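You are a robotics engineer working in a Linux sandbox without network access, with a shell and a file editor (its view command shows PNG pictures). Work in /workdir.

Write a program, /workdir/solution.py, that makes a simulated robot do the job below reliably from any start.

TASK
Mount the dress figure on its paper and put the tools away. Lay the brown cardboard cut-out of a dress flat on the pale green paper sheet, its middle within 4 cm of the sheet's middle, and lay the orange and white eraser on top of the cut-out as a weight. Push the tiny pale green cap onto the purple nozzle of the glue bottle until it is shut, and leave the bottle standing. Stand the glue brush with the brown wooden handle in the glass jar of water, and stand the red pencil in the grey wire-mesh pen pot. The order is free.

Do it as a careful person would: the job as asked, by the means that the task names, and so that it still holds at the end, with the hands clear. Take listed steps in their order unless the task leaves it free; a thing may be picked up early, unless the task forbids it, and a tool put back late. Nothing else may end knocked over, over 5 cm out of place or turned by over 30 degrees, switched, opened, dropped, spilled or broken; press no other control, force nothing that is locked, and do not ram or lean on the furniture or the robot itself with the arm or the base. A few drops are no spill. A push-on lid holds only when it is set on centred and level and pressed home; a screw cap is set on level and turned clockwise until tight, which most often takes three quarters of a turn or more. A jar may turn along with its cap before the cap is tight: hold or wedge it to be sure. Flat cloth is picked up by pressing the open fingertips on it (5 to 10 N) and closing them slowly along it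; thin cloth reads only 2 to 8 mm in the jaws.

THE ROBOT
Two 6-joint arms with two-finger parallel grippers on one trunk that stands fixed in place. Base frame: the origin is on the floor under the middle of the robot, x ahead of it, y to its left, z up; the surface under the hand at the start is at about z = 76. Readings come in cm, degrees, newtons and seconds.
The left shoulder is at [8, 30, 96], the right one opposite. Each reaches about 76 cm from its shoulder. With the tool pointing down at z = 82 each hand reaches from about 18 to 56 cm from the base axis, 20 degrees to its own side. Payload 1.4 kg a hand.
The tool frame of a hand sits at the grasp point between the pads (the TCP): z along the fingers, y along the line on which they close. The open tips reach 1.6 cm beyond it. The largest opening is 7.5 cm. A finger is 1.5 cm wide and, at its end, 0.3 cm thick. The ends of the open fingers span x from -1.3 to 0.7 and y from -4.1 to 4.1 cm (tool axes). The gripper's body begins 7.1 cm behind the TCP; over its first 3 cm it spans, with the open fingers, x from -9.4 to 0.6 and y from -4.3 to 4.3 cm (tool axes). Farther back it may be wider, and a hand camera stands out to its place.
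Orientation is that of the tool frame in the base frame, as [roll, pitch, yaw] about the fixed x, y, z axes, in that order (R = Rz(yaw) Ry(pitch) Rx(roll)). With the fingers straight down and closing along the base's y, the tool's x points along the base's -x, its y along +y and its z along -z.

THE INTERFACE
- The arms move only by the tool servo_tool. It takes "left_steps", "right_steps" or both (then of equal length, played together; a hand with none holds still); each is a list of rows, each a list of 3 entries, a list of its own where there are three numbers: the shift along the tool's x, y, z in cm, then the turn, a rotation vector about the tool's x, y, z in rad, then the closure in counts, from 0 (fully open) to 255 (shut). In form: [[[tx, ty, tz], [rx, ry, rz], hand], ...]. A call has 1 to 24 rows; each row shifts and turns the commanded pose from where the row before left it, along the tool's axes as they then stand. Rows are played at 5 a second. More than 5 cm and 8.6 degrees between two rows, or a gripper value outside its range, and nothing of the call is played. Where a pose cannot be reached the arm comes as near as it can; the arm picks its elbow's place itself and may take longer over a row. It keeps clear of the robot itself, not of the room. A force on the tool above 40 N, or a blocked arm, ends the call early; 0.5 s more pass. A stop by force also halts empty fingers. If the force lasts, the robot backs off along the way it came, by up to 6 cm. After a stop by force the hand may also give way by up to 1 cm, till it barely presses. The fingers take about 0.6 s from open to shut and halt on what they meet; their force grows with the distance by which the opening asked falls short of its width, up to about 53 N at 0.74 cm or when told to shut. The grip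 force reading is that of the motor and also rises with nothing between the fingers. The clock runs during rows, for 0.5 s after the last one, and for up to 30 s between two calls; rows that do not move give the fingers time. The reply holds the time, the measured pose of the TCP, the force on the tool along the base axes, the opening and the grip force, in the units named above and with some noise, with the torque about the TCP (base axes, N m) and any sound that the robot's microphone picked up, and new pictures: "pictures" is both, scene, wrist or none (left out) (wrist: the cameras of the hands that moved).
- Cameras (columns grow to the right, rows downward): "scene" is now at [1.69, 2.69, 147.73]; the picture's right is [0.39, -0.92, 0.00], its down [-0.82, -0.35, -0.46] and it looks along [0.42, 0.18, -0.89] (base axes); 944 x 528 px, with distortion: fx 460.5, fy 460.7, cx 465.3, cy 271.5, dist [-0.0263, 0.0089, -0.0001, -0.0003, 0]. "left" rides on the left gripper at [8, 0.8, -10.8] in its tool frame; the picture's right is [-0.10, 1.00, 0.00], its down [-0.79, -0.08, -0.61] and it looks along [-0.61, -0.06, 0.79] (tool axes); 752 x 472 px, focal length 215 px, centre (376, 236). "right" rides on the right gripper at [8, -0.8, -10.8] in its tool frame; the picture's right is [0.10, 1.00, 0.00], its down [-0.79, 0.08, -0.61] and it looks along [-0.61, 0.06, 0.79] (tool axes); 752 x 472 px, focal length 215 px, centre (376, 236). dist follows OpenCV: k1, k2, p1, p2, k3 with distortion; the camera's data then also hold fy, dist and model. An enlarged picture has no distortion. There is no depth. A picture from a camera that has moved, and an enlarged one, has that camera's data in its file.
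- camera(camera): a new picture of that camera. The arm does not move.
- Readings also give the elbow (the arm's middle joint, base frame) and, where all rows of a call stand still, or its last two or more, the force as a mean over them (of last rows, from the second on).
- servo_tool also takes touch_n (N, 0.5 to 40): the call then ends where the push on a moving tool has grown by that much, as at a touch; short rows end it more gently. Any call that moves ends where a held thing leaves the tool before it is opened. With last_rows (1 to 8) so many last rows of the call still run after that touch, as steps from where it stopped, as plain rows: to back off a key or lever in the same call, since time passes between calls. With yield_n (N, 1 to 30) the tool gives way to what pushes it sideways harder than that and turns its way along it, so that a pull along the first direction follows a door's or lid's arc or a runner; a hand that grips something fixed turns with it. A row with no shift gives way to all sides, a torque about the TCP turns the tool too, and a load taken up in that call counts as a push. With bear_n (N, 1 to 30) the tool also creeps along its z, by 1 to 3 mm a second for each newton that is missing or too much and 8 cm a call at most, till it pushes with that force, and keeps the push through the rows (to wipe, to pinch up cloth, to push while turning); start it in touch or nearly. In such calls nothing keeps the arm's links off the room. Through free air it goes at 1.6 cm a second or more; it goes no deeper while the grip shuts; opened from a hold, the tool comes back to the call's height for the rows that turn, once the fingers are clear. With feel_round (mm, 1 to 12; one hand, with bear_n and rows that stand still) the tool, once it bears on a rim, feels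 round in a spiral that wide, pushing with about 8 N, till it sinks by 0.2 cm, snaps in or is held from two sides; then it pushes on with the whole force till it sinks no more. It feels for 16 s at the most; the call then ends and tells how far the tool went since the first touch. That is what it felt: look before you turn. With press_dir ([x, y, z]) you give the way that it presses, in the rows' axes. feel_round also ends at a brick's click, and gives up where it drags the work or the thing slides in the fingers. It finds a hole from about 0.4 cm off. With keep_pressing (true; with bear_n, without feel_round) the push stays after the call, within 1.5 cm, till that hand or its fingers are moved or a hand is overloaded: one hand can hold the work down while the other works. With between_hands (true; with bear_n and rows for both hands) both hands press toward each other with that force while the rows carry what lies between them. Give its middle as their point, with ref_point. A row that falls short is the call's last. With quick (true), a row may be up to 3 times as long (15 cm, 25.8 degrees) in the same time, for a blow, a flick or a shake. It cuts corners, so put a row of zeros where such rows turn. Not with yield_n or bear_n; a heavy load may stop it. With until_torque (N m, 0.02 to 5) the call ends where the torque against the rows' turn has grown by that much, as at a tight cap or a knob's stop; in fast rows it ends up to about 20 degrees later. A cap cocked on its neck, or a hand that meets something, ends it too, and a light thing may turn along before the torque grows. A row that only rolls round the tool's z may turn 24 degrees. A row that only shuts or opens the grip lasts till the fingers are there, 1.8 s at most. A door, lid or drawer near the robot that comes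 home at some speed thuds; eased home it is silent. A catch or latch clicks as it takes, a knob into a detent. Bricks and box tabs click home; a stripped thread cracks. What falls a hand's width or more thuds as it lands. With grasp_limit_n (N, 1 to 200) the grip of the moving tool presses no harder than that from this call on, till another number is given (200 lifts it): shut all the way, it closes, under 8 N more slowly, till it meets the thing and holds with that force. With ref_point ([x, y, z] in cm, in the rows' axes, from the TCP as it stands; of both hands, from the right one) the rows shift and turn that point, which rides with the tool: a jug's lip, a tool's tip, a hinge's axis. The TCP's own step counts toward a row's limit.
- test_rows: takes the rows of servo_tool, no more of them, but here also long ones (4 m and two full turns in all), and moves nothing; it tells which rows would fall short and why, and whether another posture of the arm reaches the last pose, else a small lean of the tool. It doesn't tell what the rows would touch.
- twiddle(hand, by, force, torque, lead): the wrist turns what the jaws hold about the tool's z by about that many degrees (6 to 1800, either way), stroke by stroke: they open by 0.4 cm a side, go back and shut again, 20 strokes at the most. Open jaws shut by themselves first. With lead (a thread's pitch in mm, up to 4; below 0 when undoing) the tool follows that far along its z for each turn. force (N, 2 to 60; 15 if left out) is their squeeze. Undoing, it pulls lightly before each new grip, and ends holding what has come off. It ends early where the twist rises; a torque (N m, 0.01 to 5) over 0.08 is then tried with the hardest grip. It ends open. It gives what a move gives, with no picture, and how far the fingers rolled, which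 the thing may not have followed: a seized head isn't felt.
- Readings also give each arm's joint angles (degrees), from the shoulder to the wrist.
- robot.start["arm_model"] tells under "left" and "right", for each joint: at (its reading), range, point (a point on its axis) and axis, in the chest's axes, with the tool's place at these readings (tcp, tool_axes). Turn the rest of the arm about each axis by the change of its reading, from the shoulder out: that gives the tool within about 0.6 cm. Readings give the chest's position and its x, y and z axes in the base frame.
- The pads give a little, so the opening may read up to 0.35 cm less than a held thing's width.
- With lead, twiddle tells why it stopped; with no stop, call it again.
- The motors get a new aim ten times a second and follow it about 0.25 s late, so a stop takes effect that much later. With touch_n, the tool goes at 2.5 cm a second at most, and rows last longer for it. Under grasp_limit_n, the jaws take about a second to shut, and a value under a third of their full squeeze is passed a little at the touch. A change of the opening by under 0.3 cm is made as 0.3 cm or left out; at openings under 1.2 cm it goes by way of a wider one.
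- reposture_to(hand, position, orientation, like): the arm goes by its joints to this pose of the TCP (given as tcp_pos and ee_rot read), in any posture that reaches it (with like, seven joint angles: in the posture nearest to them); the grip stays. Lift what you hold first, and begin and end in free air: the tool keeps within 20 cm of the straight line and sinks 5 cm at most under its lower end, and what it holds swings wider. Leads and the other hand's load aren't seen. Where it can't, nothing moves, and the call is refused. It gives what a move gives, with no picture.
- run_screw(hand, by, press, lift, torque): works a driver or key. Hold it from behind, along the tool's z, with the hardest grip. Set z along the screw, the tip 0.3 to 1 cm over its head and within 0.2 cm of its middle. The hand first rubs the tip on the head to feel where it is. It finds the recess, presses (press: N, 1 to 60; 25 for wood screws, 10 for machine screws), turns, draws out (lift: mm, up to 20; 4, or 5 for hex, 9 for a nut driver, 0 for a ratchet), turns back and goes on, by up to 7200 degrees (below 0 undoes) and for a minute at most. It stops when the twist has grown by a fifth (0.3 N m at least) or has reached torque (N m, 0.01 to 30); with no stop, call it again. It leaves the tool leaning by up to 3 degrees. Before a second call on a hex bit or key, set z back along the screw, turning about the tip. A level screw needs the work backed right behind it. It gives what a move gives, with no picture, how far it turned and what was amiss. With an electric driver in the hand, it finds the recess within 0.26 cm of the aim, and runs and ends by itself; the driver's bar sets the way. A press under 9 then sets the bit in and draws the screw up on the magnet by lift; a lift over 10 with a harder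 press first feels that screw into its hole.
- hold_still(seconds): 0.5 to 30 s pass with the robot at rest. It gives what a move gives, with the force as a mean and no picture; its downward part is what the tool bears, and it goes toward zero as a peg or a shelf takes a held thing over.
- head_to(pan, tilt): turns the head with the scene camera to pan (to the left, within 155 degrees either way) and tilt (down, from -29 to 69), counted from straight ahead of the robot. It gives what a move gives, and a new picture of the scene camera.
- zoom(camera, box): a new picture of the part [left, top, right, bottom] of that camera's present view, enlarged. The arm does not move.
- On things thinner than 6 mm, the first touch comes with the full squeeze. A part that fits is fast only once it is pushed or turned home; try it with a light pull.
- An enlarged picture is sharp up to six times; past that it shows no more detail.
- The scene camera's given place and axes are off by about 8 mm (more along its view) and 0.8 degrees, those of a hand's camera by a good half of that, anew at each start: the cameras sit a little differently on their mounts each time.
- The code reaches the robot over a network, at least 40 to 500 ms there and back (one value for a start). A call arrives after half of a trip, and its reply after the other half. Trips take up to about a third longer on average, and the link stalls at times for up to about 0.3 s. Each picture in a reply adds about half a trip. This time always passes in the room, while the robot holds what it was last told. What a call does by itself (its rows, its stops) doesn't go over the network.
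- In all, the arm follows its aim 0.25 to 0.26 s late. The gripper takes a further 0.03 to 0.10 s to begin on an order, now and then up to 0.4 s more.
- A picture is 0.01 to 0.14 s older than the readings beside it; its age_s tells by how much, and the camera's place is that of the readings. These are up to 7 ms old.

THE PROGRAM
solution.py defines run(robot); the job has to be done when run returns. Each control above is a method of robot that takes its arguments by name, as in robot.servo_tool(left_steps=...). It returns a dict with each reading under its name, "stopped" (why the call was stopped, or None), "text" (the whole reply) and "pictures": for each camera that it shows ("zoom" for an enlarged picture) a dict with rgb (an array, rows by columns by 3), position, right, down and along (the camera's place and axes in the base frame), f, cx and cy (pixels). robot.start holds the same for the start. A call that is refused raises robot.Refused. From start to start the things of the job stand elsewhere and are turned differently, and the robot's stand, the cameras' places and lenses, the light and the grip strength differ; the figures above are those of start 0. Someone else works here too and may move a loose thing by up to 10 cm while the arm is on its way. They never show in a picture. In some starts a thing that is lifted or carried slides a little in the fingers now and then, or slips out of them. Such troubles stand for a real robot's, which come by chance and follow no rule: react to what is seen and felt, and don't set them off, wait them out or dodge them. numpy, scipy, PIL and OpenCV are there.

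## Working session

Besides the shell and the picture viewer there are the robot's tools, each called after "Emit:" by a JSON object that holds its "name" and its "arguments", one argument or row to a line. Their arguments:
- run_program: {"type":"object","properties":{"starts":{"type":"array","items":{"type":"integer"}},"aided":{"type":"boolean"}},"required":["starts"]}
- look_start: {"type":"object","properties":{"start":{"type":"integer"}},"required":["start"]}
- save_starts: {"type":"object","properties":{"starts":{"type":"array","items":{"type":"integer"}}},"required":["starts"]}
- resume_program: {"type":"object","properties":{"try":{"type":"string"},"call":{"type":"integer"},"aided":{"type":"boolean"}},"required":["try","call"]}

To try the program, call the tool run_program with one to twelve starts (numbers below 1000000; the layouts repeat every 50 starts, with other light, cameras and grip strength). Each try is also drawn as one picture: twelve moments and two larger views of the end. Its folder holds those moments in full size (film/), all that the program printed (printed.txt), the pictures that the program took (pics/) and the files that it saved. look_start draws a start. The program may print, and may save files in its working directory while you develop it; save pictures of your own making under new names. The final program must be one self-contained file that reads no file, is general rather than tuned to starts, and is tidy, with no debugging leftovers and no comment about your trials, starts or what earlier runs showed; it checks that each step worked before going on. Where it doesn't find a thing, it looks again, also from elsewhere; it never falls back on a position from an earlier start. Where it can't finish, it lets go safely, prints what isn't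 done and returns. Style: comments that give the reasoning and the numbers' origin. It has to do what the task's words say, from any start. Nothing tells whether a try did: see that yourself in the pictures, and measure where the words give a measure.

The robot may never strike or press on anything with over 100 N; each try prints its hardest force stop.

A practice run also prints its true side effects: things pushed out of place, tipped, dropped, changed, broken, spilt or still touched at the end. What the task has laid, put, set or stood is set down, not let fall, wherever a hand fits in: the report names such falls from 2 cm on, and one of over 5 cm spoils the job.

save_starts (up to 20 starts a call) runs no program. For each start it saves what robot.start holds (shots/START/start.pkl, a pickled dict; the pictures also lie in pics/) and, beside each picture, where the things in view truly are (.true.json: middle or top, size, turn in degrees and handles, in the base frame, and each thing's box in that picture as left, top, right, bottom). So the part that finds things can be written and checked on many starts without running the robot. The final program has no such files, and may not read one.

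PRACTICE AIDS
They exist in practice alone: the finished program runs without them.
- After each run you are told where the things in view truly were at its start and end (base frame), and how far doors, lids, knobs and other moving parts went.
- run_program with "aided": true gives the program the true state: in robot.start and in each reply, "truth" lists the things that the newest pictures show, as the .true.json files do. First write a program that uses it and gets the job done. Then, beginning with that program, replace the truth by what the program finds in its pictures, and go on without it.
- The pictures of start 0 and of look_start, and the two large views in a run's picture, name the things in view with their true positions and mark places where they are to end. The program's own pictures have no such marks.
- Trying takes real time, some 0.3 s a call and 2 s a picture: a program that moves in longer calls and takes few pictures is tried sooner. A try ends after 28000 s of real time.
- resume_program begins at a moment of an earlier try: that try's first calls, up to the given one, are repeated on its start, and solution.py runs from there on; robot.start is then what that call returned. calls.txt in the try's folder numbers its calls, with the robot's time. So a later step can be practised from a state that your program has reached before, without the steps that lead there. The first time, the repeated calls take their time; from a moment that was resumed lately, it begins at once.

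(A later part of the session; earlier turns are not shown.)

```bash
cd /workdir; cat dev/parts/50_job.py
```

```text
# ---------------------------------------------------------------- the job

class Job:
    """Does the steps one by one, looking after each, and tries again what is not done."""

    TRIES = 7                           # for each step, counting the moves that only prepare it
    EASY = 4.5                          # a plan that costs more is near a limit or an obstacle

    def __init__(self, robot):
        # The standing things are sought first, so that no part of theirs is taken for a small thing.
        self.things = things = [Thing(name) for name in ("bottle", "pot", "jar", "sheet", "cut-out", "eraser",
                                                         "pencil", "brush")] + [Thing("cap", "fallen cap")]
        bottle, pot, jar, sheet, figure, eraser, pencil, brush, cap = things
        self.rig = Rig(robot)
        self.scout = Scout(self.rig, things)
        self.mounting = MountFigure(figure, sheet, things)
        self.weighing = WeighDown(eraser, self.mounting, things)
        # The sticks come last, as they make the vessels taller.
        self.steps = [self.mounting, self.weighing, CapBottle(cap, bottle, things),
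                      StandIn(pencil, pot, things), StandIn(brush, jar, things)]
        self.held = None                # (step, arm, hold) while a thing is in a hand

    def approach(self, thing, arm, hold, opening):
        """Brings the hand to 2 cm above its hold on a thing; returns the tool's pose for that hold."""
        planned, shape = tool_at(thing.pose, hold), thing.shape
        arm.open(opening)
        arm.travel(Space(arm, self.things, opening), arm.chain.solve(planned.p + HOVER * UP, planned.R))
        if not self.scout.measure(thing, arm):
            thing.shown = np.inf
            raise Trouble(f"the {thing.name} is not to be seen from above")
        tool = tool_at(thing.pose, hold)
        space = Space(arm, [other for other in self.things if other is not thing], opening)
        if (thing.shape is not shape or norm(rotvec(tool.R @ planned.R.T)) > rad(20)
                or not np.isfinite(best_pose(space, tool[None], HOVER))):
            raise Trouble(f"the {thing.name} lies otherwise than planned for")
        arm.slide(tool.p + 2.0 * UP, tool.R)
        arm.settle(tool.p + 2.0 * UP, 0.15, 0.7)
        thing.shown, thing.laid, thing.vessel = np.inf, False, None
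        return tool

    def rake(self, thing, arm, holds):
        """Draws the fingertips through `holds`, bearing down with 2.5 N and pulling against 1.5 N of friction."""
        tool = self.approach(thing, arm, holds[0], 0.0)
        arm.touch_down(tool.p, tool.R)
        path = tool_at(thing.pose, holds[1:])
        stroke = (path.p[-1] - tool.p) * [1, 1, 0]
        commands = arm.commands(arm.reach(path.p + (arm.pose[0] - tool.p) * UP, path.R), 0.2)
        self.rig.send({arm: list(commands + arm.lead(1.5 * unit(stroke) - 2.5 * UP))})
        thing.p = thing.p + stroke - 1.2 * unit(stroke)
        arm.slide(arm.pose[0] + HOVER * UP, path.R[-1])

    def gripping(self, step, arm):
        return arm.closure == 255 and step.grip.widths[0] < arm.width < step.grip.widths[1]

    def carrying(self):
        step, arm, hold = self.held
        return Space(arm, step.others, arm.width, load_spheres(step.thing.shape, hold))

    def pick(self, step, arm, hold):
        thing, grip = step.thing, step.grip
        tool = self.approach(thing, arm, hold, grip.opening)
        if grip.touches:
            arm.touch_down(tool.p, tool.R)
        else:
            arm.slide(tool.p, tool.R, 0.15)
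            arm.settle(tool.p, 0.15, 0.25)
        hold = held_at(Poses(*arm.pose), thing)
        hold.p[1] = 0                   # the jaws centre what they shut on
        arm.shut(grip.squeeze)
        if not self.gripping(step, arm):
            raise Trouble(f"the jaws did not close on the {thing.name}")
        self.held = step, arm, hold
        lifts = tool.p + np.outer([HOVER, LOW], UP)
        gaps = self.carrying().gaps(arm.reach(lifts, tool.R))[0]
        arm.slide(lifts[int(gaps[0] < min(0.8, gaps[1] - 0.3))], tool.R)

    def bring(self, step):
        """Carries the held thing to above its place, and returns the tool's pose for setting it down."""
        thing, target, trusted = step.thing, step.target, False
        for _ in range(6):
            _, arm, hold = self.held
            tool = step.release(arm, hold)
            if not np.isfinite(tool.cost):
                raise Trouble(f"this hold does not take the {thing.name} to its place")
            arm.travel(self.carrying(), arm.chain.solve(tool.p + step.rise * UP, tool.R), 0.7)
            arm.settle(tool.p + step.rise * UP, 0.25, 0.6)
            if not self.gripping(step, arm):
                raise Trouble(f"the {thing.name} has slipped out")
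            changed = not thing.shape.flat and thing.shape.reach > 3 and self.scout.slid(thing, arm, hold)
            if changed:
                self.held = step, arm, changed
                continue
            if target is None:
                return tool
            before = target.p
            if not self.scout.measure(target, arm) and not trusted:
                # It has been moved or the arm hides it: swing outward, and let the head look.
                arm.travel(self.carrying(), self.scout.aside(arm), 0.7)
                if not self.scout.refind(target, arm):
                    raise Trouble(f"the {target.name} is not where it was")
                trusted = norm(target.p - before) < 1.2
            elif norm(target.p - before) < 1.2:
                return Poses(tool.p + target.p - before, tool.R)
        raise Trouble(f"the {thing.name} or its place keeps shifting")

    def put(self, step):
        """Sets the held thing down; it is let go only if it has come down well, and its target is still there."""
        thing, target = step.thing, step.target
        for attempt in range(3):
            tool = self.bring(step)
            _, arm, hold = self.held
            with contextlib.suppress(Trouble):
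                if step.set_down(arm, tool) and not (
                        attempt == 0 and target and not thing.fast and self.scout.remains(target, arm) < 0.45):
                    break
            arm.slide(tool.p + step.rise * UP, tool.R, 0.2)     # straight back, out of the vessel or off the nozzle
        else:
            raise Trouble(f"the {thing.name} does not go into its place")
        thing.p, thing.R = None if thing.fast else tool.p + tool.R @ hold.p, tool.R @ hold.R
        thing.laid, thing.vessel = True, target if isinstance(step, StandIn) else None
        self.held = None
        arm.open(step.grip.opening, 2)
        arm.slide(arm.pose[0] + step.way_out(tool), tool.R)

    def work(self, step):
        """Does a step, or where that is hard a move that makes it easier."""
        arms, room = self.rig.arms, self.scout.room()
        if step is self.mounting and self.weighing.thing.p is not None and self.weighing.met():
            step = SetAside(self.weighing, arms, room)          # the figure is to be laid anew, under its weight
        if step.thing.shape.flat and min(step.grasp_costs(arm).min() for arm in arms) > self.EASY:
            cost, *rake = plan_rake(step, arms, room)
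            if cost < step.plan(arms)[0] + 2:
                return self.rake(step.thing, *rake)
        cost, arm, hold = step.plan(arms)
        if cost > self.EASY and step.target:
            relay = SetAside(step, arms, room)
            other, *grasp = relay.plan(arms)
            if other < min(cost - 2, 20):
                step, (arm, hold) = relay, grasp
        if arm is None:
            raise Trouble(f"no arm can take the {step.thing.name} to its place")
        self.pick(step, arm, hold)
        self.put(step)

    def let_go(self):
        """After trouble: sets down what is still held, and lifts the open hands off the table."""
        if self.held:
            step, arm, _ = self.held
            self.rig.send({arm: [arm.command]}, rest=3)         # jaws that have lost their thing need time to shut
            if self.gripping(step, arm):
                try:
                    self.put(SetAside(step, self.rig.arms, self.scout.room()))
                except Trouble:
                    p, R = arm.pose
                    if self.gripping(step, arm):
                        arm.touch_down(p, R, p[2] - TABLE)
            if self.held:
                self.held, step.thing.p = None, None
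        for arm in self.rig.arms:
            p, R = arm.pose
            if arm.closure == 255:
                arm.open(min(arm.width + 2.5, arm.FULL), 2)
            if p[2] < TABLE + HOVER:
                arm.slide(p + 3 * UP, R)

    def do(self):
        tries, troubled = dict.fromkeys(self.steps, 0), False
        for _ in range(self.TRIES * len(self.steps)):
            try:
                if troubled:
                    troubled = False
                    self.let_go()
                self.scout.review()
                due = [step for step in self.steps if step.ready() and not step.done() and tries[step] < self.TRIES]
                if not due:
                    break
                tries[due[0]] += 1
                self.work(due[0])
            except Trouble as trouble:
                print(f"Looking again: {trouble}")
                troubled = True
        undone = [step.text for step in self.steps if not step.done()]
        print("Not done: " + "; ".join(undone) if undone else "Done: all five steps are checked.")


def run(robot):
    Job(robot).do()
```

```bash
cd /workdir; cat dev/parts/35_plan.py
```

```text
# ---------------------------------------------------------------- the steps

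HOVER = 4.5                             # the hand looks from this far above a grasp
LOW = 1.5                               # a lift that stays under the robot's plate
YAWS = rad(np.arange(0, 360, 10))


def held_at(tool, thing):
    """The thing's pose in the frame of the tool: a hold."""
    return Poses(apply(inverse(tool.R), thing.p - tool.p), inverse(tool.R) @ thing.R, tool.cost)


def tool_at(place, hold):
    """The tool's pose when the thing, held so, is at a place."""
    R = place.R @ inverse(hold.R)
    return Poses(place.p - apply(R, hold.p), R, place.cost + hold.cost)


class Grip:
    """How a thing is pinched off the table.

    The jaws come down at `opening`, shut with `squeeze` newtons and must then read between `widths`.
    The pads pass through the thing `height` above the table, at one of the `stations` (x along the
    thing, cost), with the tips `lowest` above the table; at 0 they feel for it.
    Tilts are about the line of closing, positive with the camera underneath, and cost 1 at `ease`.
    Rolls lift one finger above the other. Angles are in degrees.
    """

    TILTS = (-20, -10, 0, 10, 20, 30, 40, 48)       # beyond these the hand's body meets the table

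    def __init__(self, opening, widths, squeeze, stations, height, lowest, ease, yaws=(0, 180), tilts=TILTS, rolls=(0,)):
        self.opening, self.widths, self.squeeze, self.touches = opening, widths, squeeze, lowest == 0
        k, yaw, tilt, roll = grid(range(len(stations)), rad(yaws), rad(tilts), rad(rolls))
        x, cost = np.array(stations, float)[k.astype(int)].T
        R = turn(2, yaw) @ turn(0, roll) @ turn(1, -tilt) @ DOWN
        # The flat tip, 1.6 cm beyond the TCP, is 1.4 cm wide: a tilt puts its corner lower.
        tip = lowest + 0.68 * np.abs(R[:, 2, 0]) + 1.5 * np.abs(R[:, 2, 1])
        p = np.outer(x, [1, 0, 0]) + height * UP + R[..., 2] * ((tip - height) / R[:, 2, 2] - 1.6)[:, None]
        self.tools = Poses(p, R, cost + (tilt / rad(ease)) ** 2 + (roll / rad(10)) ** 2)


GRIPS = {
    # Across the waist or the stand's stem, and too lightly to buckle the card.
    # Tilted any further, the tips would hold the card's thin edge with their corners only.
    SHAPES["cut-out"]: Grip(5.0, (0.9, 4.2), 16, [(2.95, 0), (-5.8, 0.2)], 0.15, 0, 14, tilts=(-10, 0, 10)),
    SHAPES["eraser"]: Grip(5.0, (0.7, 2.7), 15, [(0, 0)], 0.7, 0.2, 30, rolls=(-10, 0, 10)),
    # The tips stay above the rim, which goes down to the bottle's collar.
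    SHAPES["cap"]: Grip(3.6, (0.6, 1.7), 30, [(0, 0)], 1.3, 0.8, 12, range(0, 360, 10), (-10, 0, 10, 20, 30)),
    # Leaning over its top, so that the hand is above it once it is upright again.
    SHAPES["fallen cap"]: Grip(3.6, (0.6, 1.7), 30, [(1.4, 0)], 0.62, 0, 90, tilts=(-20, 0, 20, 30, 40, 48)),
    # So far toward an end that the fingers stay above the vessel's rim.
    SHAPES["pencil"]: Grip(3.2, (0.25, 1.3), 40, [(x * s, cost) for x, cost in ((3.5, 0.3), (5, 0), (6.5, 0.5))
                                                  for s in (-1, 1)], 0.4, 0, 60),
    SHAPES["brush"]: Grip(3.2, (0.25, 1.4), 40, [(-3.5, 0.3), (-5, 0), (-6.5, 0.5)], 0.6, 0, 60),
}


def best_pose(space, tools, rise):
    """The tool poses' costs with the arm's strain added, there and `rise` above."""
    low, high = (space.chain.solve(tools.p + up * UP, tools.R) for up in (0, rise))
    cost = np.where(np.minimum(space.slack(low), space.slack(high)) > 2, tools.cost, np.inf)
    usable = np.isfinite(cost)
    cost[usable] += space.strain(low[usable]) + 0.5 * space.strain(high[usable])
    return cost


def swung(tools, ahead, yaw):
    """The tool poses lifted a little, moved away from the robot and turned about the vertical."""
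    return Poses(tools.p + [ahead, 0, LOW], turn(2, yaw) @ tools.R)


class Step:
    """Carrying a thing to a place on, or in, its target."""

    def __init__(self, thing, target, things):
        self.thing, self.target = thing, target
        self.others = [other for other in things if other is not thing]

    @property
    def sheltered(self):
        """Whether a flat thing must go partly under the robot's plate."""
        return self.thing.shape.flat and self.target is not None and self.target.p[0] < EDGE + 5

    @property
    def rise(self):
        """The thing comes down to its place from this far above."""
        return LOW if self.sheltered else 4.0

    @property
    def grip(self):
        return GRIPS[self.thing.shape]

    def holds(self):
        shape = self.thing.shape
        return held_at(self.grip.tools, Poses(shape.level * UP, shape.rest))

    def ready(self):
        return self.thing.p is not None and self.target.p is not None

    def done(self):
        return self.ready() and self.thing.laid and self.met()

    def release_space(self, arm, hold):
        load = load_spheres(self.thing.shape, hold) if self.thing.shape.flat else NO_LOAD
        return Space(arm, self.others, self.grip.opening - 1.5, load)

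    def grasp_costs(self, arm, shift=0.0):
        """What it costs the arm to take each hold, were the thing shifted so far."""
        tools = tool_at(Poses(self.thing.p + shift, self.thing.R), self.holds())
        return best_pose(Space(arm, self.others, self.grip.opening), tools, HOVER)

    def release(self, arm, hold):
        """The best pose of the tool for setting the thing down; the nearer to straight down the better."""
        tools = tool_at(self.places(), Poses(hold.p, hold.R))
        tools.cost += (1 + tools.R[:, 2, 2]) ** 2
        space = self.release_space(arm, hold)
        tools.cost = best_pose(space, tools, self.rise)
        if self.sheltered:              # there must also be a way in
            tools = tools[np.argsort(tools.cost)[:20]]
            tools.cost += np.min([best_pose(space, swung(tools, ahead, yaw), HOVER)
                                  + best_pose(space, swung(tools, ahead / 2, yaw / 2), 0)
                                  for ahead, yaw in Space.EXITS], 0) / 2
        return tools[tools.cost.argmin()]

    def plan(self, arms):
        """The cheapest way to do the step with one hold: (cost, arm, hold)."""
        holds, best = self.holds(), (np.inf, None, None)
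        for arm in arms:
            costs = self.grasp_costs(arm)
            for k in np.argsort(costs):
                if costs[k] >= best[0] - 0.1:
                    break
                cost = costs[k] + self.release(arm, holds[k]).cost
                if cost < best[0]:
                    best = cost, arm, holds[k]
        return best

    def set_down(self, arm, tool):
        """Lowers till the thing is borne, and eases off so that parting fingers drag no paper along.

        Tells if the thing has come down to its place.
        """
        arm.slide(tool.p + 0.8 * UP, tool.R, 0.3)
        arm.touch_down(tool.p, tool.R)
        arm.slide(arm.pose[0] + 0.15 * UP, tool.R, 0.1)
        return True

    def way_out(self, tool):
        return max(self.rise, 2.5) * UP


class MountFigure(Step):
    text = "lay the cut-out on the sheet"

    def places(self):
        """The sheet's middle, or up to 2.6 cm off it where the arm needs that, or to bare the skirt for the weight."""
        yaw, off, way = grid(YAWS, [0, 1.3, 2.6], rad([-45, 0, 45]))
        p = self.target.p + off[:, None] * heading(way) + 0.05 * UP
        covered = np.maximum(EDGE + 4 - (p[:, 0] - 2.8 * np.cos(yaw)), 0)
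        return Poses(p, turn(2, yaw), (off / 2.2) ** 2 + 2.5 * (covered - covered.min()))

    def met(self):
        """The task allows 4 cm; the rest is left for the error of measuring."""
        return norm(self.thing.p - self.target.p) < 3.5


class WeighDown(Step):
    text = "lay the eraser on the cut-out"

    def __init__(self, thing, mounting, things):
        super().__init__(thing, mounting.thing, things)
        self.mounting = mounting

    def ready(self):
        return super().ready() and self.mounting.done()

    def places(self):
        """On the skirt, the figure's broadest part, and best along the figure."""
        yaw, x = grid(YAWS, [-0.9, -2.0, -2.8, 0.2])
        p = self.target.p + np.outer(x, self.target.R[:, 0]) + 0.9 * UP
        return Poses(p, turn(2, yaw) @ self.target.R, 0.7 * np.sin(yaw) ** 2 + 0.5 * np.abs(x + 0.9))

    def met(self):
        """The sleeve's middle is 1.2 cm from the eraser's own; the card must bear both."""
        x, y, _ = (self.thing.p - self.target.p) @ self.target.R
        return abs(y) < np.interp(x, *np.transpose(DRESS), 0, 0) - 0.8


class CapBottle(Step):
    text = "push the cap onto the bottle"
    rise = 3.5

    def __init__(self, thing, target, things):
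        super().__init__(thing, target, things)
        self.aims = itertools.cycle([0.0, 0.4, -0.4])

    def release_space(self, arm, hold):
        """The fingers are meant to come right up to the nozzle."""
        space = super().release_space(arm, hold)
        space.cylinders = [c for c in space.cylinders if norm(c[0] - self.target.at(SEAT)) > 2]
        return space

    def places(self):
        return Poses(np.tile(self.target.at(SEAT), (len(YAWS), 1)), turn(2, YAWS) @ UPRIGHT)

    def set_down(self, arm, tool):
        """Threads the cap over the tip, then pushes along the bottle's axis till it snaps."""
        # Tilted jaws squeeze the cap away from the hand's camera, and seen from there its distance is the least
        # certain: so each new try aims a little nearer or farther.
        away = unit(-tool.R[:, 0] * [1, 1, 0])
        seat, tip = tool.p - away * (0.14 - 0.8 * tool.R[2, 0] + next(self.aims)), TIP - SEAT
        arm.inch(seat + (tip + 0.7) * UP, tool.R)
        arm.settle(seat + (tip + 0.7) * UP, 0.1, 0.3)
        arm.rig.heard.clear()
        arm.inch(seat + (tip - 1.2) * UP, pace=0.08)
        if arm.pose[0][2] > seat[2] + tip - 0.45:       # the rim has met the tip
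            return False
        for force in (20, 26, 32):      # push fits take up to 30 N
            arm.push(arm.chain.solve(seat, tool.R), force)
            if any("snap" in sound for sound in arm.rig.heard):
                self.thing.fast, self.target.shape = True, SHAPES["shut bottle"]
                self.target.shapes, self.target.shown = [self.target.shape], np.inf
                return True
        return False

    def done(self):
        return self.thing.fast and self.target.p is not None


class StandIn(Step):
    """Stands a stick in a vessel, its +x end down (the brush's bristles)."""

    def __init__(self, thing, target, things):
        super().__init__(thing, target, things)
        self.text = f"stand the {thing.name} in the {target.name}"
        self.depth = target.shape.bulk[0][1]

    @property
    def rise(self):
        return self.depth + 2.0

    def places(self):
        """The lower end just above the bottom; a lean keeps the shaft and that end equally far from the wall."""
        flips = np.arange(0, 6, self.thing.shape.symmetry)
        yaw, lean, side, flip = grid(YAWS, rad([-18, 0, 10, 18]), rad([-15, 0, 15]), flips)
        down = turn(2, yaw) @ turn(0, side) @ turn(1, np.pi / 2 - lean)
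        axis = down[..., 0]
        foot = self.target.p + 1.0 * UP - axis * [1, 1, 0] / axis[:, 2:] * (self.depth - 1) / 2
        slant = np.arccos(-axis[:, 2])
        return Poses(foot - self.thing.shape.bulk[0][1] * axis, down @ turn(2, flip), ((slant - rad(15)) / rad(15)) ** 2)

    def set_down(self, arm, tool):
        """Goes in slowly, and no further if the end meets the rim: the soft arm then lags behind."""
        arm.slide(tool.p + (self.depth - 2.5) * UP, tool.R, 0.15)
        return arm.pose[0][2] < tool.p[2] + self.depth - 1.8 and super().set_down(arm, tool)

    def way_out(self, tool):
        return UP - 4 * tool.R[:, 2]

    def met(self):
        return abs(self.thing.R[2, 0]) > 0.7 and norm((self.thing.p - self.target.p)[:2]) < 5


class SetAside(Step):
    """Puts a step's thing on bare table, best where and how that step is easy with a new hold."""

    def __init__(self, step, arms, room):
        super().__init__(step.thing, None, step.others)
        arms = arms if step.target and step.target.p is not None else []
        shape, holds = step.thing.shape, step.holds()
        x, y, yaw = grid(np.arange(26, 55, 4), np.arange(-40, 41, 4), YAWS[::3])
        p = np.column_stack([x, y, np.full(len(x), TABLE + shape.level)])
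        width = np.min([room(p + s * shape.reach * heading(yaw)) for s in np.linspace(-1, 1, 5)], 0)
        spots = Poses(p, turn(2, yaw) @ shape.rest)[width >= min(4.0, np.sort(width)[-50])]
        onward = np.full(len(spots.p), 20.0)
        for arm in arms:
            later = np.array([step.release(arm, holds[k]).cost for k in range(len(holds.p))])
            for k in np.argsort(later + holds.cost)[:4]:
                cost = best_pose(Space(arm, self.others, self.grip.opening), tool_at(spots, holds[k]), HOVER)
                onward = np.minimum(onward, cost + later[k])
        spots.cost = onward
        self.spots = spots[np.argsort(onward)[:400]]

    def places(self):
        return self.spots


def tips_at(point, R, cost=0.0):
    """Poses of the shut tool that put the lowest corner of its tips at a point."""
    corner = -np.tanh(10 * R[..., 2, :]) * [0.68, 0.3, 0] + 1.6 * UP
    return Poses(point - apply(R, corner), R, cost)


def strokes(space, starts, stride):
    """Leads the tips on from each start (point, attitude, cost) by equal strides, turning the hand as it needs.

    After each stride it yields the cheapest path so far, with its mean cost.
    """
    (points, R, fixed), each = starts, np.arange(len(starts[0]))
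    turns = rad(6) * np.vstack([np.zeros(3), np.eye(3), -np.eye(3), np.transpose(grid(*[[-1, 1]] * 3))])
    path = [tips_at(points, R, best_pose(space, tips_at(points, R), HOVER))]
    while np.isfinite(path[-1].cost).any():
        options = tips_at(points + len(path) * stride, rot(turns)[:, None] @ path[-1].R, 2 * norm(turns)[:, None])
        options.cost = best_pose(space, options, HOVER)
        path.append(options[options.cost.argmin(0), each])
        costs = fixed + 2 * np.mean([poses.cost for poses in path], 0)
        k = costs.argmin()
        yield Poses([poses.p[k] for poses in path], [poses.R[k] for poses in path], costs[k])


def plan_rake(step, arms, room):
    """The best way to rake a flat thing along with the shut fingertips: (cost, arm, holds along the way).

    The tips may lean out over it from any side, so they reach farther than a pinch, which must lie across it.
    They go down 1.2 cm behind it or, where they cannot, on its edge, and then have to trust to friction.
    """
    thing, best = step.thing, (np.inf, None, None)
    length, width, _ = np.abs(thing.shape.edges[0].points).max(0)
    for skew, arm, side in itertools.product(rad([0, -17, 17, -34, 34, -50, 50]), arms, rad([90, -90])):
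        way, out = thing.R @ heading(side + skew), thing.p - arm.chain.base
        yaw, tilt, spin, behind = grid(np.arctan2(out[1], out[0]) + rad(np.arange(-50, 51, 10)),
                                       rad([20, 35, 45, 50, 55, 59, 63]), rad(np.arange(-120, 121, 20)), [0.3, 1.2])
        points = thing.p * [1, 1, 0] + TABLE * UP - np.outer(width + behind, way) / np.cos(skew)
        R = turn(2, yaw) @ turn(1, -tilt) @ DOWN @ turn(2, spin)
        fixed = (tilt / rad(60)) ** 2 + (skew / rad(45)) ** 2 + 3 * (1.2 - behind)
        space = Space(arm, step.others, 0.0)
        costs = best_pose(space, tips_at(points, R, fixed), HOVER)
        if costs.min() >= best[0]:
            continue
        k = np.argsort(costs)[:8]
        for path in itertools.islice(strokes(space, (points[k], R[k], fixed[k]), 1.5 * way), 2, 7, 2):
            shift = (1.5 * len(path.p) - 2.7) * way
            clear = room(thing.p + shift + np.outer(np.linspace(-length, length, 5), thing.R[:, 0])).min()
            # Till a pinch can take it, the thing should at least come nearer.
            onward = min(14 + norm(out + shift) - norm(out), *(step.grasp_costs(other, shift).min() for other in arms))
            cost = path.cost[0] + 4 * ramp(clear, width + 2.5, width - 0.5) + onward / 2
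            if cost < best[0]:
                best = cost, arm, held_at(path, thing)
    return best
```

```bash
cd /workdir; cat dev/parts/40_scout.py; cat dev/rec.py dev/tail.py
```

```text
# ---------------------------------------------------------------- keeping track of the things

def best_fit(shape, views, guesses, last):
    """Fits each guess (p, R, moves) to the three views that show it best.

    All views vote for the winner; a near tie goes to the one that lies like the `last` attitude.
    Returns its scores, with a loose and with a close outline, and its pose.
    """
    def scores(p, R):
        return np.array([shape.score(view, p, R, shape.step)[0] for view in views])

    def clearest(p, R):
        return [views[k] for k in np.argsort(-scores(p, R))[:3]]

    fits = [(*shape.refine(clearest(p, R), p, R, moves, [shape.step]), moves) for p, R, moves in guesses]
    alike = [0 if last is None else abs(R[:, 0] @ last[:, 0]) for _, R, _ in fits]
    p, R, moves = fits[np.argmax([scores(p, R).sum() for p, R, _ in fits] + 0.05 * np.array(alike))]
    clear, loose = clearest(p, R), np.sort(scores(p, R))[-3:].mean()
    p, R = shape.refine(clear, p, R, moves, [shape.step / 2, shape.step / 4])
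    return loose, np.mean([shape.score(view, p, R, shape.step / 2) for view in clear]), p, R


def leanings(stick, views):
    """Guesses for a stick in its vessel: one end on the bottom, the shaft within the rim."""
    shape, (_, depth, radius) = stick.shape, stick.vessel.shape.bulk[0]
    inner = radius - 0.8
    yaw, back, side, out = grid(YAWS, np.array([-0.5, 0.1, 0.5, 1]) * inner, [-1.5, 0, 1.5], [0, inner / 2, inner])
    foot = apply(turn(2, yaw), np.column_stack([-back, side, np.full(len(yaw), 0.5)]))
    down = unit(foot - out[:, None] * heading(yaw) - depth * UP)
    across = unit(np.cross(UP, down))
    p, R = stick.vessel.p + foot - shape.bulk[0][1] * down, np.stack([down, across, np.cross(down, across)], -1)
    scores = sum(shape.score(view, p, R, shape.step) for view in views)
    return [(p[k], R[k], np.diag([0.3, 0.3, 0, 0.03, 0.03, 0])[[0, 1, 3, 4]]) for k in np.argsort(-scores)[:3]]


class Scout:
    """Looks for the things, and looks again before and after they are handled."""

    # Postures of the right arm, in degrees; the left one mirrors them. Those of the sweep show
    # the table from many sides and turn each joint widely, which the calibration needs.
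    RAISED, PARKED = rad([0, 24, 78, 76, 0, 0]), rad([-75, 18, 81, 81, 0, 0])
    SWEEP = rad([[35, 5, 100, 62, 40, 30], [-15, 8, 108, 80, -35, 50], [32, -5, 112, 64, 20, -85],
                 [5, 25, 85, 25, -30, -40], [-5, 50, 30, 80, 5, -70]])
    AREA = np.array([40.0, 0.0]), 62.0      # a circle round all that the arms reach
    MOVED = 13.0                            # a loose thing may be moved by 10 cm

    def __init__(self, rig, things):
        self.rig, self.things = rig, things
        self.scene, self.sweeps = None, 0

    def posture(self, arm, q):
        return q * ([-1, 1, 1, 1, -1, -1] if arm.side == "left" else 1) + arm.offset

    def park(self):
        """Swings the empty arms out to their sides, clear of each other and of the head's view."""
        for arm in self.rig.arms:
            q = self.posture(arm, self.PARKED)
            if np.abs(arm.q - q).max() > rad(5):
                arm.travel(Space(arm, self.things, arm.width), q)
            if not arm.anchored:
                arm.anchor()

    def sweep(self):
        """Pictures from both hands, taken from farther out each time; it ends with the arms parked."""
        rig, views = self.rig, []

        def go(q):
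            rig.send({arm: arm.commands(self.posture(arm, q), 1.0) for arm in rig.arms}, rest=1)

        # Later sweeps keep higher, as a stick may stand in its vessel by then.
        outward = rad([-12 * (self.sweeps % 3), -6 * min(self.sweeps, 1), 0, 0, 0, 0])
        self.sweeps += 1
        go(self.RAISED)
        for q in self.SWEEP:
            go(q + outward)
            views += [rig.look(arm) for arm in rig.arms]
        go(self.PARKED)
        return views

    def peek(self, arm, point):
        """A picture from low down that shows 10 cm in under the robot's plate, round a point."""
        space = Space(arm, self.things, arm.width)
        q = np.random.default_rng(0).uniform(arm.chain.low, arm.chain.high, (200000, 6))
        p, R = arm.chain.pose(q)
        eye = p + apply(R, arm.mount[0])
        sight = apply(inverse(R @ arm.mount[1]), unit(point - eye))
        under = (PLATE_LEVELS[0] - TABLE) * (eye[:, 0] - EDGE) / np.maximum(eye[:, 2] - PLATE_LEVELS[0], 1)
        good = (under > 10) & (sight[:, 2] > 0.8) & (sight[:, 1] < -0.25)      # the fingers fill the lower half
        q, distance = q[good], norm(point - eye[good])
        cost = np.where(space.gaps(q)[1] > TABLE + 10, distance + 10 * space.strain(q), np.inf)
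        if not np.isfinite(cost).any():
            return []
        arm.travel(space, q[cost.argmin()])
        view = self.rig.look(arm)
        self.park()
        return [view]

    def calibrate(self):
        """Fits arms and cameras to each other, and returns the pictures that it took for that."""
        rig, views = self.rig, []
        for _ in range(3):
            views += self.sweep()
            picture = rig.robot.head_to(pan=0, tilt=58)["pictures"]["scene"]
            scene = rig.view(picture)
            rig.calibration.set_reference(scene, camera_pose(picture))
            rig.calibration.fit(views)
            if min(rig.calibration.support(arm) for arm in rig.arms) >= 30:     # twice the unknowns of an arm
                self.scene = scene
                return views
        raise Trouble("the cameras' pictures do not agree")

    def review(self):
        """Brings all poses up to date: by the head where that will do, else with the hands' cameras too."""
        views = self.calibrate() if self.scene is None else []
        self.park()
        if not views:
            self.scene = self.rig.look()
        for thing in self.things:
            if thing.p is not None and thing.score(self.scene) < thing.shown - 0.12:
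                # From one side, a stick that leans looks like one that lies.
                if not self.spot(thing, [self.scene], [] if thing.vessel else [self.scene], thing.p, self.MOVED):
                    thing.p = None
        for _ in range(2):
            lost = [thing for thing in self.things if thing.p is None and not thing.fast]
            if lost:
                views = [self.scene] + (views or self.sweep())
                for thing in lost:
                    any(self.spot(thing, views, sources, *self.AREA) for sources in (views[:1], views[1:]))
                for thing in lost:
                    if thing.name == "sheet" and thing.p is not None and thing.p[0] < EDGE + 5:
                        low = [view for arm in self.rig.arms for view in self.peek(arm, thing.p)]
                        self.spot(thing, views + low, views[:1] + low, thing.p, self.MOVED)
                views = []
        for thing in self.things:
            if thing.p is not None:
                thing.shown = thing.score(self.scene)

    def guesses(self, thing, shape, views, sources, middle, radius):
        """Likely poses: the last one, or those in its vessel, and what the sources show where nothing else stands."""
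        standing = [other for other in self.things
                    if other is not thing and other.p is not None and other.shape.rest is UPRIGHT]
        found = [(p, R, shape.slides) for view in sources for p, R in shape.search(view, middle, radius)
                 if shape.flat or all(norm(p - other.p) > other.shape.reach for other in standing)]
        if thing.vessel:
            return found + (leanings(thing, views) if thing.vessel.p is not None else [])
        return found + ([(thing.p, thing.R, shape.slides)] if thing.p is not None and shape is thing.shape else [])

    def spot(self, thing, views, *search):
        """Takes over the best fit that is a clear sighting; less will do where the thing is expected."""
        fits = []
        for shape in thing.shapes:
            guesses = self.guesses(thing, shape, views, *search)
            if guesses:
                loose, close, p, R = best_fit(shape, views, guesses, thing.R)
                expected = abs(R[2, 0]) > 0.7 if thing.vessel else thing.p is not None and norm(p - thing.p) < 1.2
                if loose >= shape.sure * (0.65 if expected else 1.0):
                    if shape.symmetry == np.pi and thing.R is not None and R[:, 0] @ thing.R[:, 0] < 0:
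                        R = R @ turn(2, np.pi)      # it looks the same, and a planned hold stays good
                    # One picture hardly tells an upright cap from a fallen one, so the last shape has a lead.
                    fits.append((close + 0.05 * (shape is thing.shape), shape, p, R))
        if fits:
            _, thing.shape, thing.p, thing.R = max(fits, key=lambda fit: fit[0])
        return bool(fits)

    def past(self, arm, view):
        """A picture of the head's without the part that the arm covers now."""
        centres, radii = Space(arm, [], arm.width).spheres(arm.q)
        return view.veiled(centres, radii + 1.0)

    def aside(self, arm):
        """The arm's posture turned outward by 35 degrees, which bares to the head what is under the hand."""
        return arm.q + rad([35 if arm.side == "left" else -35, -8, 0, 0, 0, 0])

    def refind(self, thing, arm):
        """Looks round a thing's last place with the head, past the arm; tells if it is seen."""
        self.scene, thing.shown = self.past(arm, self.rig.look()), np.inf
        return self.spot(thing, [self.scene], [self.scene], thing.p, self.MOVED)

    def remains(self, thing, arm):
        """How much of the outline that the head saw of a thing it sees still; NaN if the arm hides too much."""
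        before, now = (thing.score(self.past(arm, view)) for view in (self.scene, self.rig.look()))
        return now / before if before > 0.15 else np.nan

    def measure(self, thing, arm):
        """With the hand above a thing: measures it anew, or at least makes sure that it has stayed.

        A hand's camera sees too little of the sheet, and takes shadows for glass or mesh.
        """
        if thing.shape.edges[0].colour not in ("sheet", "grey"):
            view, before, small = self.rig.look(arm), thing.p, thing.shape.reach < 3
            if small:
                view = self.rig.zoom(view, thing.p + thing.shape.cores[0], 4)
            if self.spot(thing, [view], [view] if small else [], before, 2.5):
                # A glancing view tells the distance badly, as a slight error in height makes a large one there.
                sight = unit(thing.p + thing.shape.cores[0] - view.p)
                level = unit(sight * [1, 1, 0])
                thing.p = thing.p + level * ((before - thing.p) @ level) * ramp(np.arccos(-sight[2]), rad(55), rad(70))
                thing.shown = thing.score(self.scene)
                return True
        return self.remains(thing, arm) > 0.7

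    def slid(self, thing, arm, hold):
        """The new hold if a stick has pivoted between the pads or slid along itself, else None.

        The hand's camera lies in the plane of both motions, so the head has to help.
        """
        views = self.rig.look(arm), self.past(arm, self.rig.look())
        pivot, shift = grid(rad(np.arange(-45, 46, 1.5)), np.arange(-4, 4.1, 0.5))
        axis, pads = hold.R[:, 0], 0.8 * UP
        holds = Poses(pads + apply(turn(1, pivot), hold.p - pads + np.outer(shift, axis)), turn(1, pivot) @ hold.R)
        p, R = arm.pose
        scores = sum(thing.shape.score(view, p + apply(R, holds.p), R @ holds.R, 0.4) for view in views)
        near = norm(holds.p + 9 * holds.R[..., 0] - hold.p - 9 * axis) < 1.0
        return holds[scores.argmax()] if scores.max() > scores[near].max() + 0.12 else None

    def room(self):
        """A function that tells how far points are from anything but bare table, in the head's last picture."""
        x, y = np.meshgrid(np.arange(0, 100, 0.5), np.arange(-80, 80, 0.5))
        bare = sample(self.scene.colour("bare"), self.scene.project(np.stack([x, y, 0 * x + TABLE], -1))) > 0.5
        distance = np.float32(0.5 * ndimage.distance_transform_edt(bare))
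        return lambda points: sample(distance, 2 * (points[..., :2] + [0, 80]))
import pickle
class Rec:
    def __init__(s,r): s.r=r;s.start=r.start;s.log=[('start',{},r.start)];s.Refused=r.Refused
    def __getattr__(s,n):
        def f(**k):
            o=getattr(s.r,n)(**k);s.log.append((n,k,o));return o
        return f

import time,builtins,traceback
NAME={'sheet':'green paper sheet','cut-out':'cardboard dress cut-out','eraser':'eraser','pencil':'pencil','brush':'glue brush','cap':'glue bottle cap','bottle':'glue bottle','jar':'brush water jar','pot':'pen pot'}
_dbg=open('debug.txt','w');_rob=[]
def dbg(*a): builtins.print(len(_rob[0].log)-1,*a,file=_dbg,flush=True)
def print(*a):
    dbg(*a);builtins.print(str(a[0])[:110])
def _true(name):
    for n,k,x in _rob[0].log[::-1]:
        for t in x.get('truth',[]):
            if t['name']==NAME.get(name): return t['centre'],t.get('yaw'),t.get('tilt')
def _wrap(owner,name,after):
    f=getattr(owner,name) if owner else globals()[name]
    def g(*a,**k):
        r=f(*a,**k)
        try: after(r,*a)
        except Exception as e: dbg('dbgerr',name,e)
        return r
    setattr(owner,name,g) if owner else globals().__setitem__(name,g)
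_last=[0]
_wrap(None,'best_fit',lambda r,*a:_last.append(f'{r[0]:.2f}/{r[1]:.2f} {r[2]}'))
def _spot(r,s,t,v,*a):
    dbg('   spot',t.name+'*'*(t.shape is not t.shapes[0]),'hand' if len(v)==1 and v[0].arm else len(v),r,*_last[1:],_true(t.name));del _last[1:]
_wrap(Scout,'spot',_spot)
_wrap(Scout,'remains',lambda r,s,t,arm:dbg('   remains',t.name,round(float(r),2)))
_wrap(Scout,'slid',lambda r,s,t,arm,h:r and dbg('  SLID',t.name,r.p-h.p,np.degrees(rotvec(r.R@h.R.T))))
for _c in (CapBottle,StandIn): _wrap(_c,'set_down',lambda r,s,arm,tool:r or dbg('  NOT DOWN',s.thing.name,arm.pose[0]-tool.p))
_wrap(Scout,'measure',lambda r,s,t,arm:dbg('  measure',t.name,r))
_wrap(Step,'plan',lambda r,s,a:dbg(' plan',type(s).__name__,s.thing.name,round(float(r[0]),1),r[1] and r[1].side))
_wrap(None,'plan_rake',lambda r,s,*a:dbg(' drag',s.thing.name,round(float(r[0]),1),r[1] and r[1].side,r[1] and np.diff(tool_at(s.thing.pose,r[2]).p[[0,-1]],axis=0)))
def _held(tag):
    def f(r,job,step,*a):
        _,arm,hold=job.held;p,R=arm.pose
        dbg(tag,step.thing.name,arm.side[0],f'tilt{np.degrees(np.arccos(-R[2,2])):.0f} w{arm.width}','bel',p+R@hold.p,'true',_true(step.thing.name),'tgt',step.target and (step.target.p,_true(step.target.name)))
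    return f
_wrap(Job,'pick',_held('lifted'));_wrap(Job,'bring',_held('over'))
def run(robot):
    np.set_printoptions(suppress=True,precision=2,linewidth=200)
    robot=Rec(robot);_rob.append(robot)
    try: Job(robot).do()
    except Exception: builtins.print(traceback.format_exc()[-600:]);dbg(traceback.format_exc())
    finally: pickle.dump(robot.log,open('log.pkl','wb'))
```

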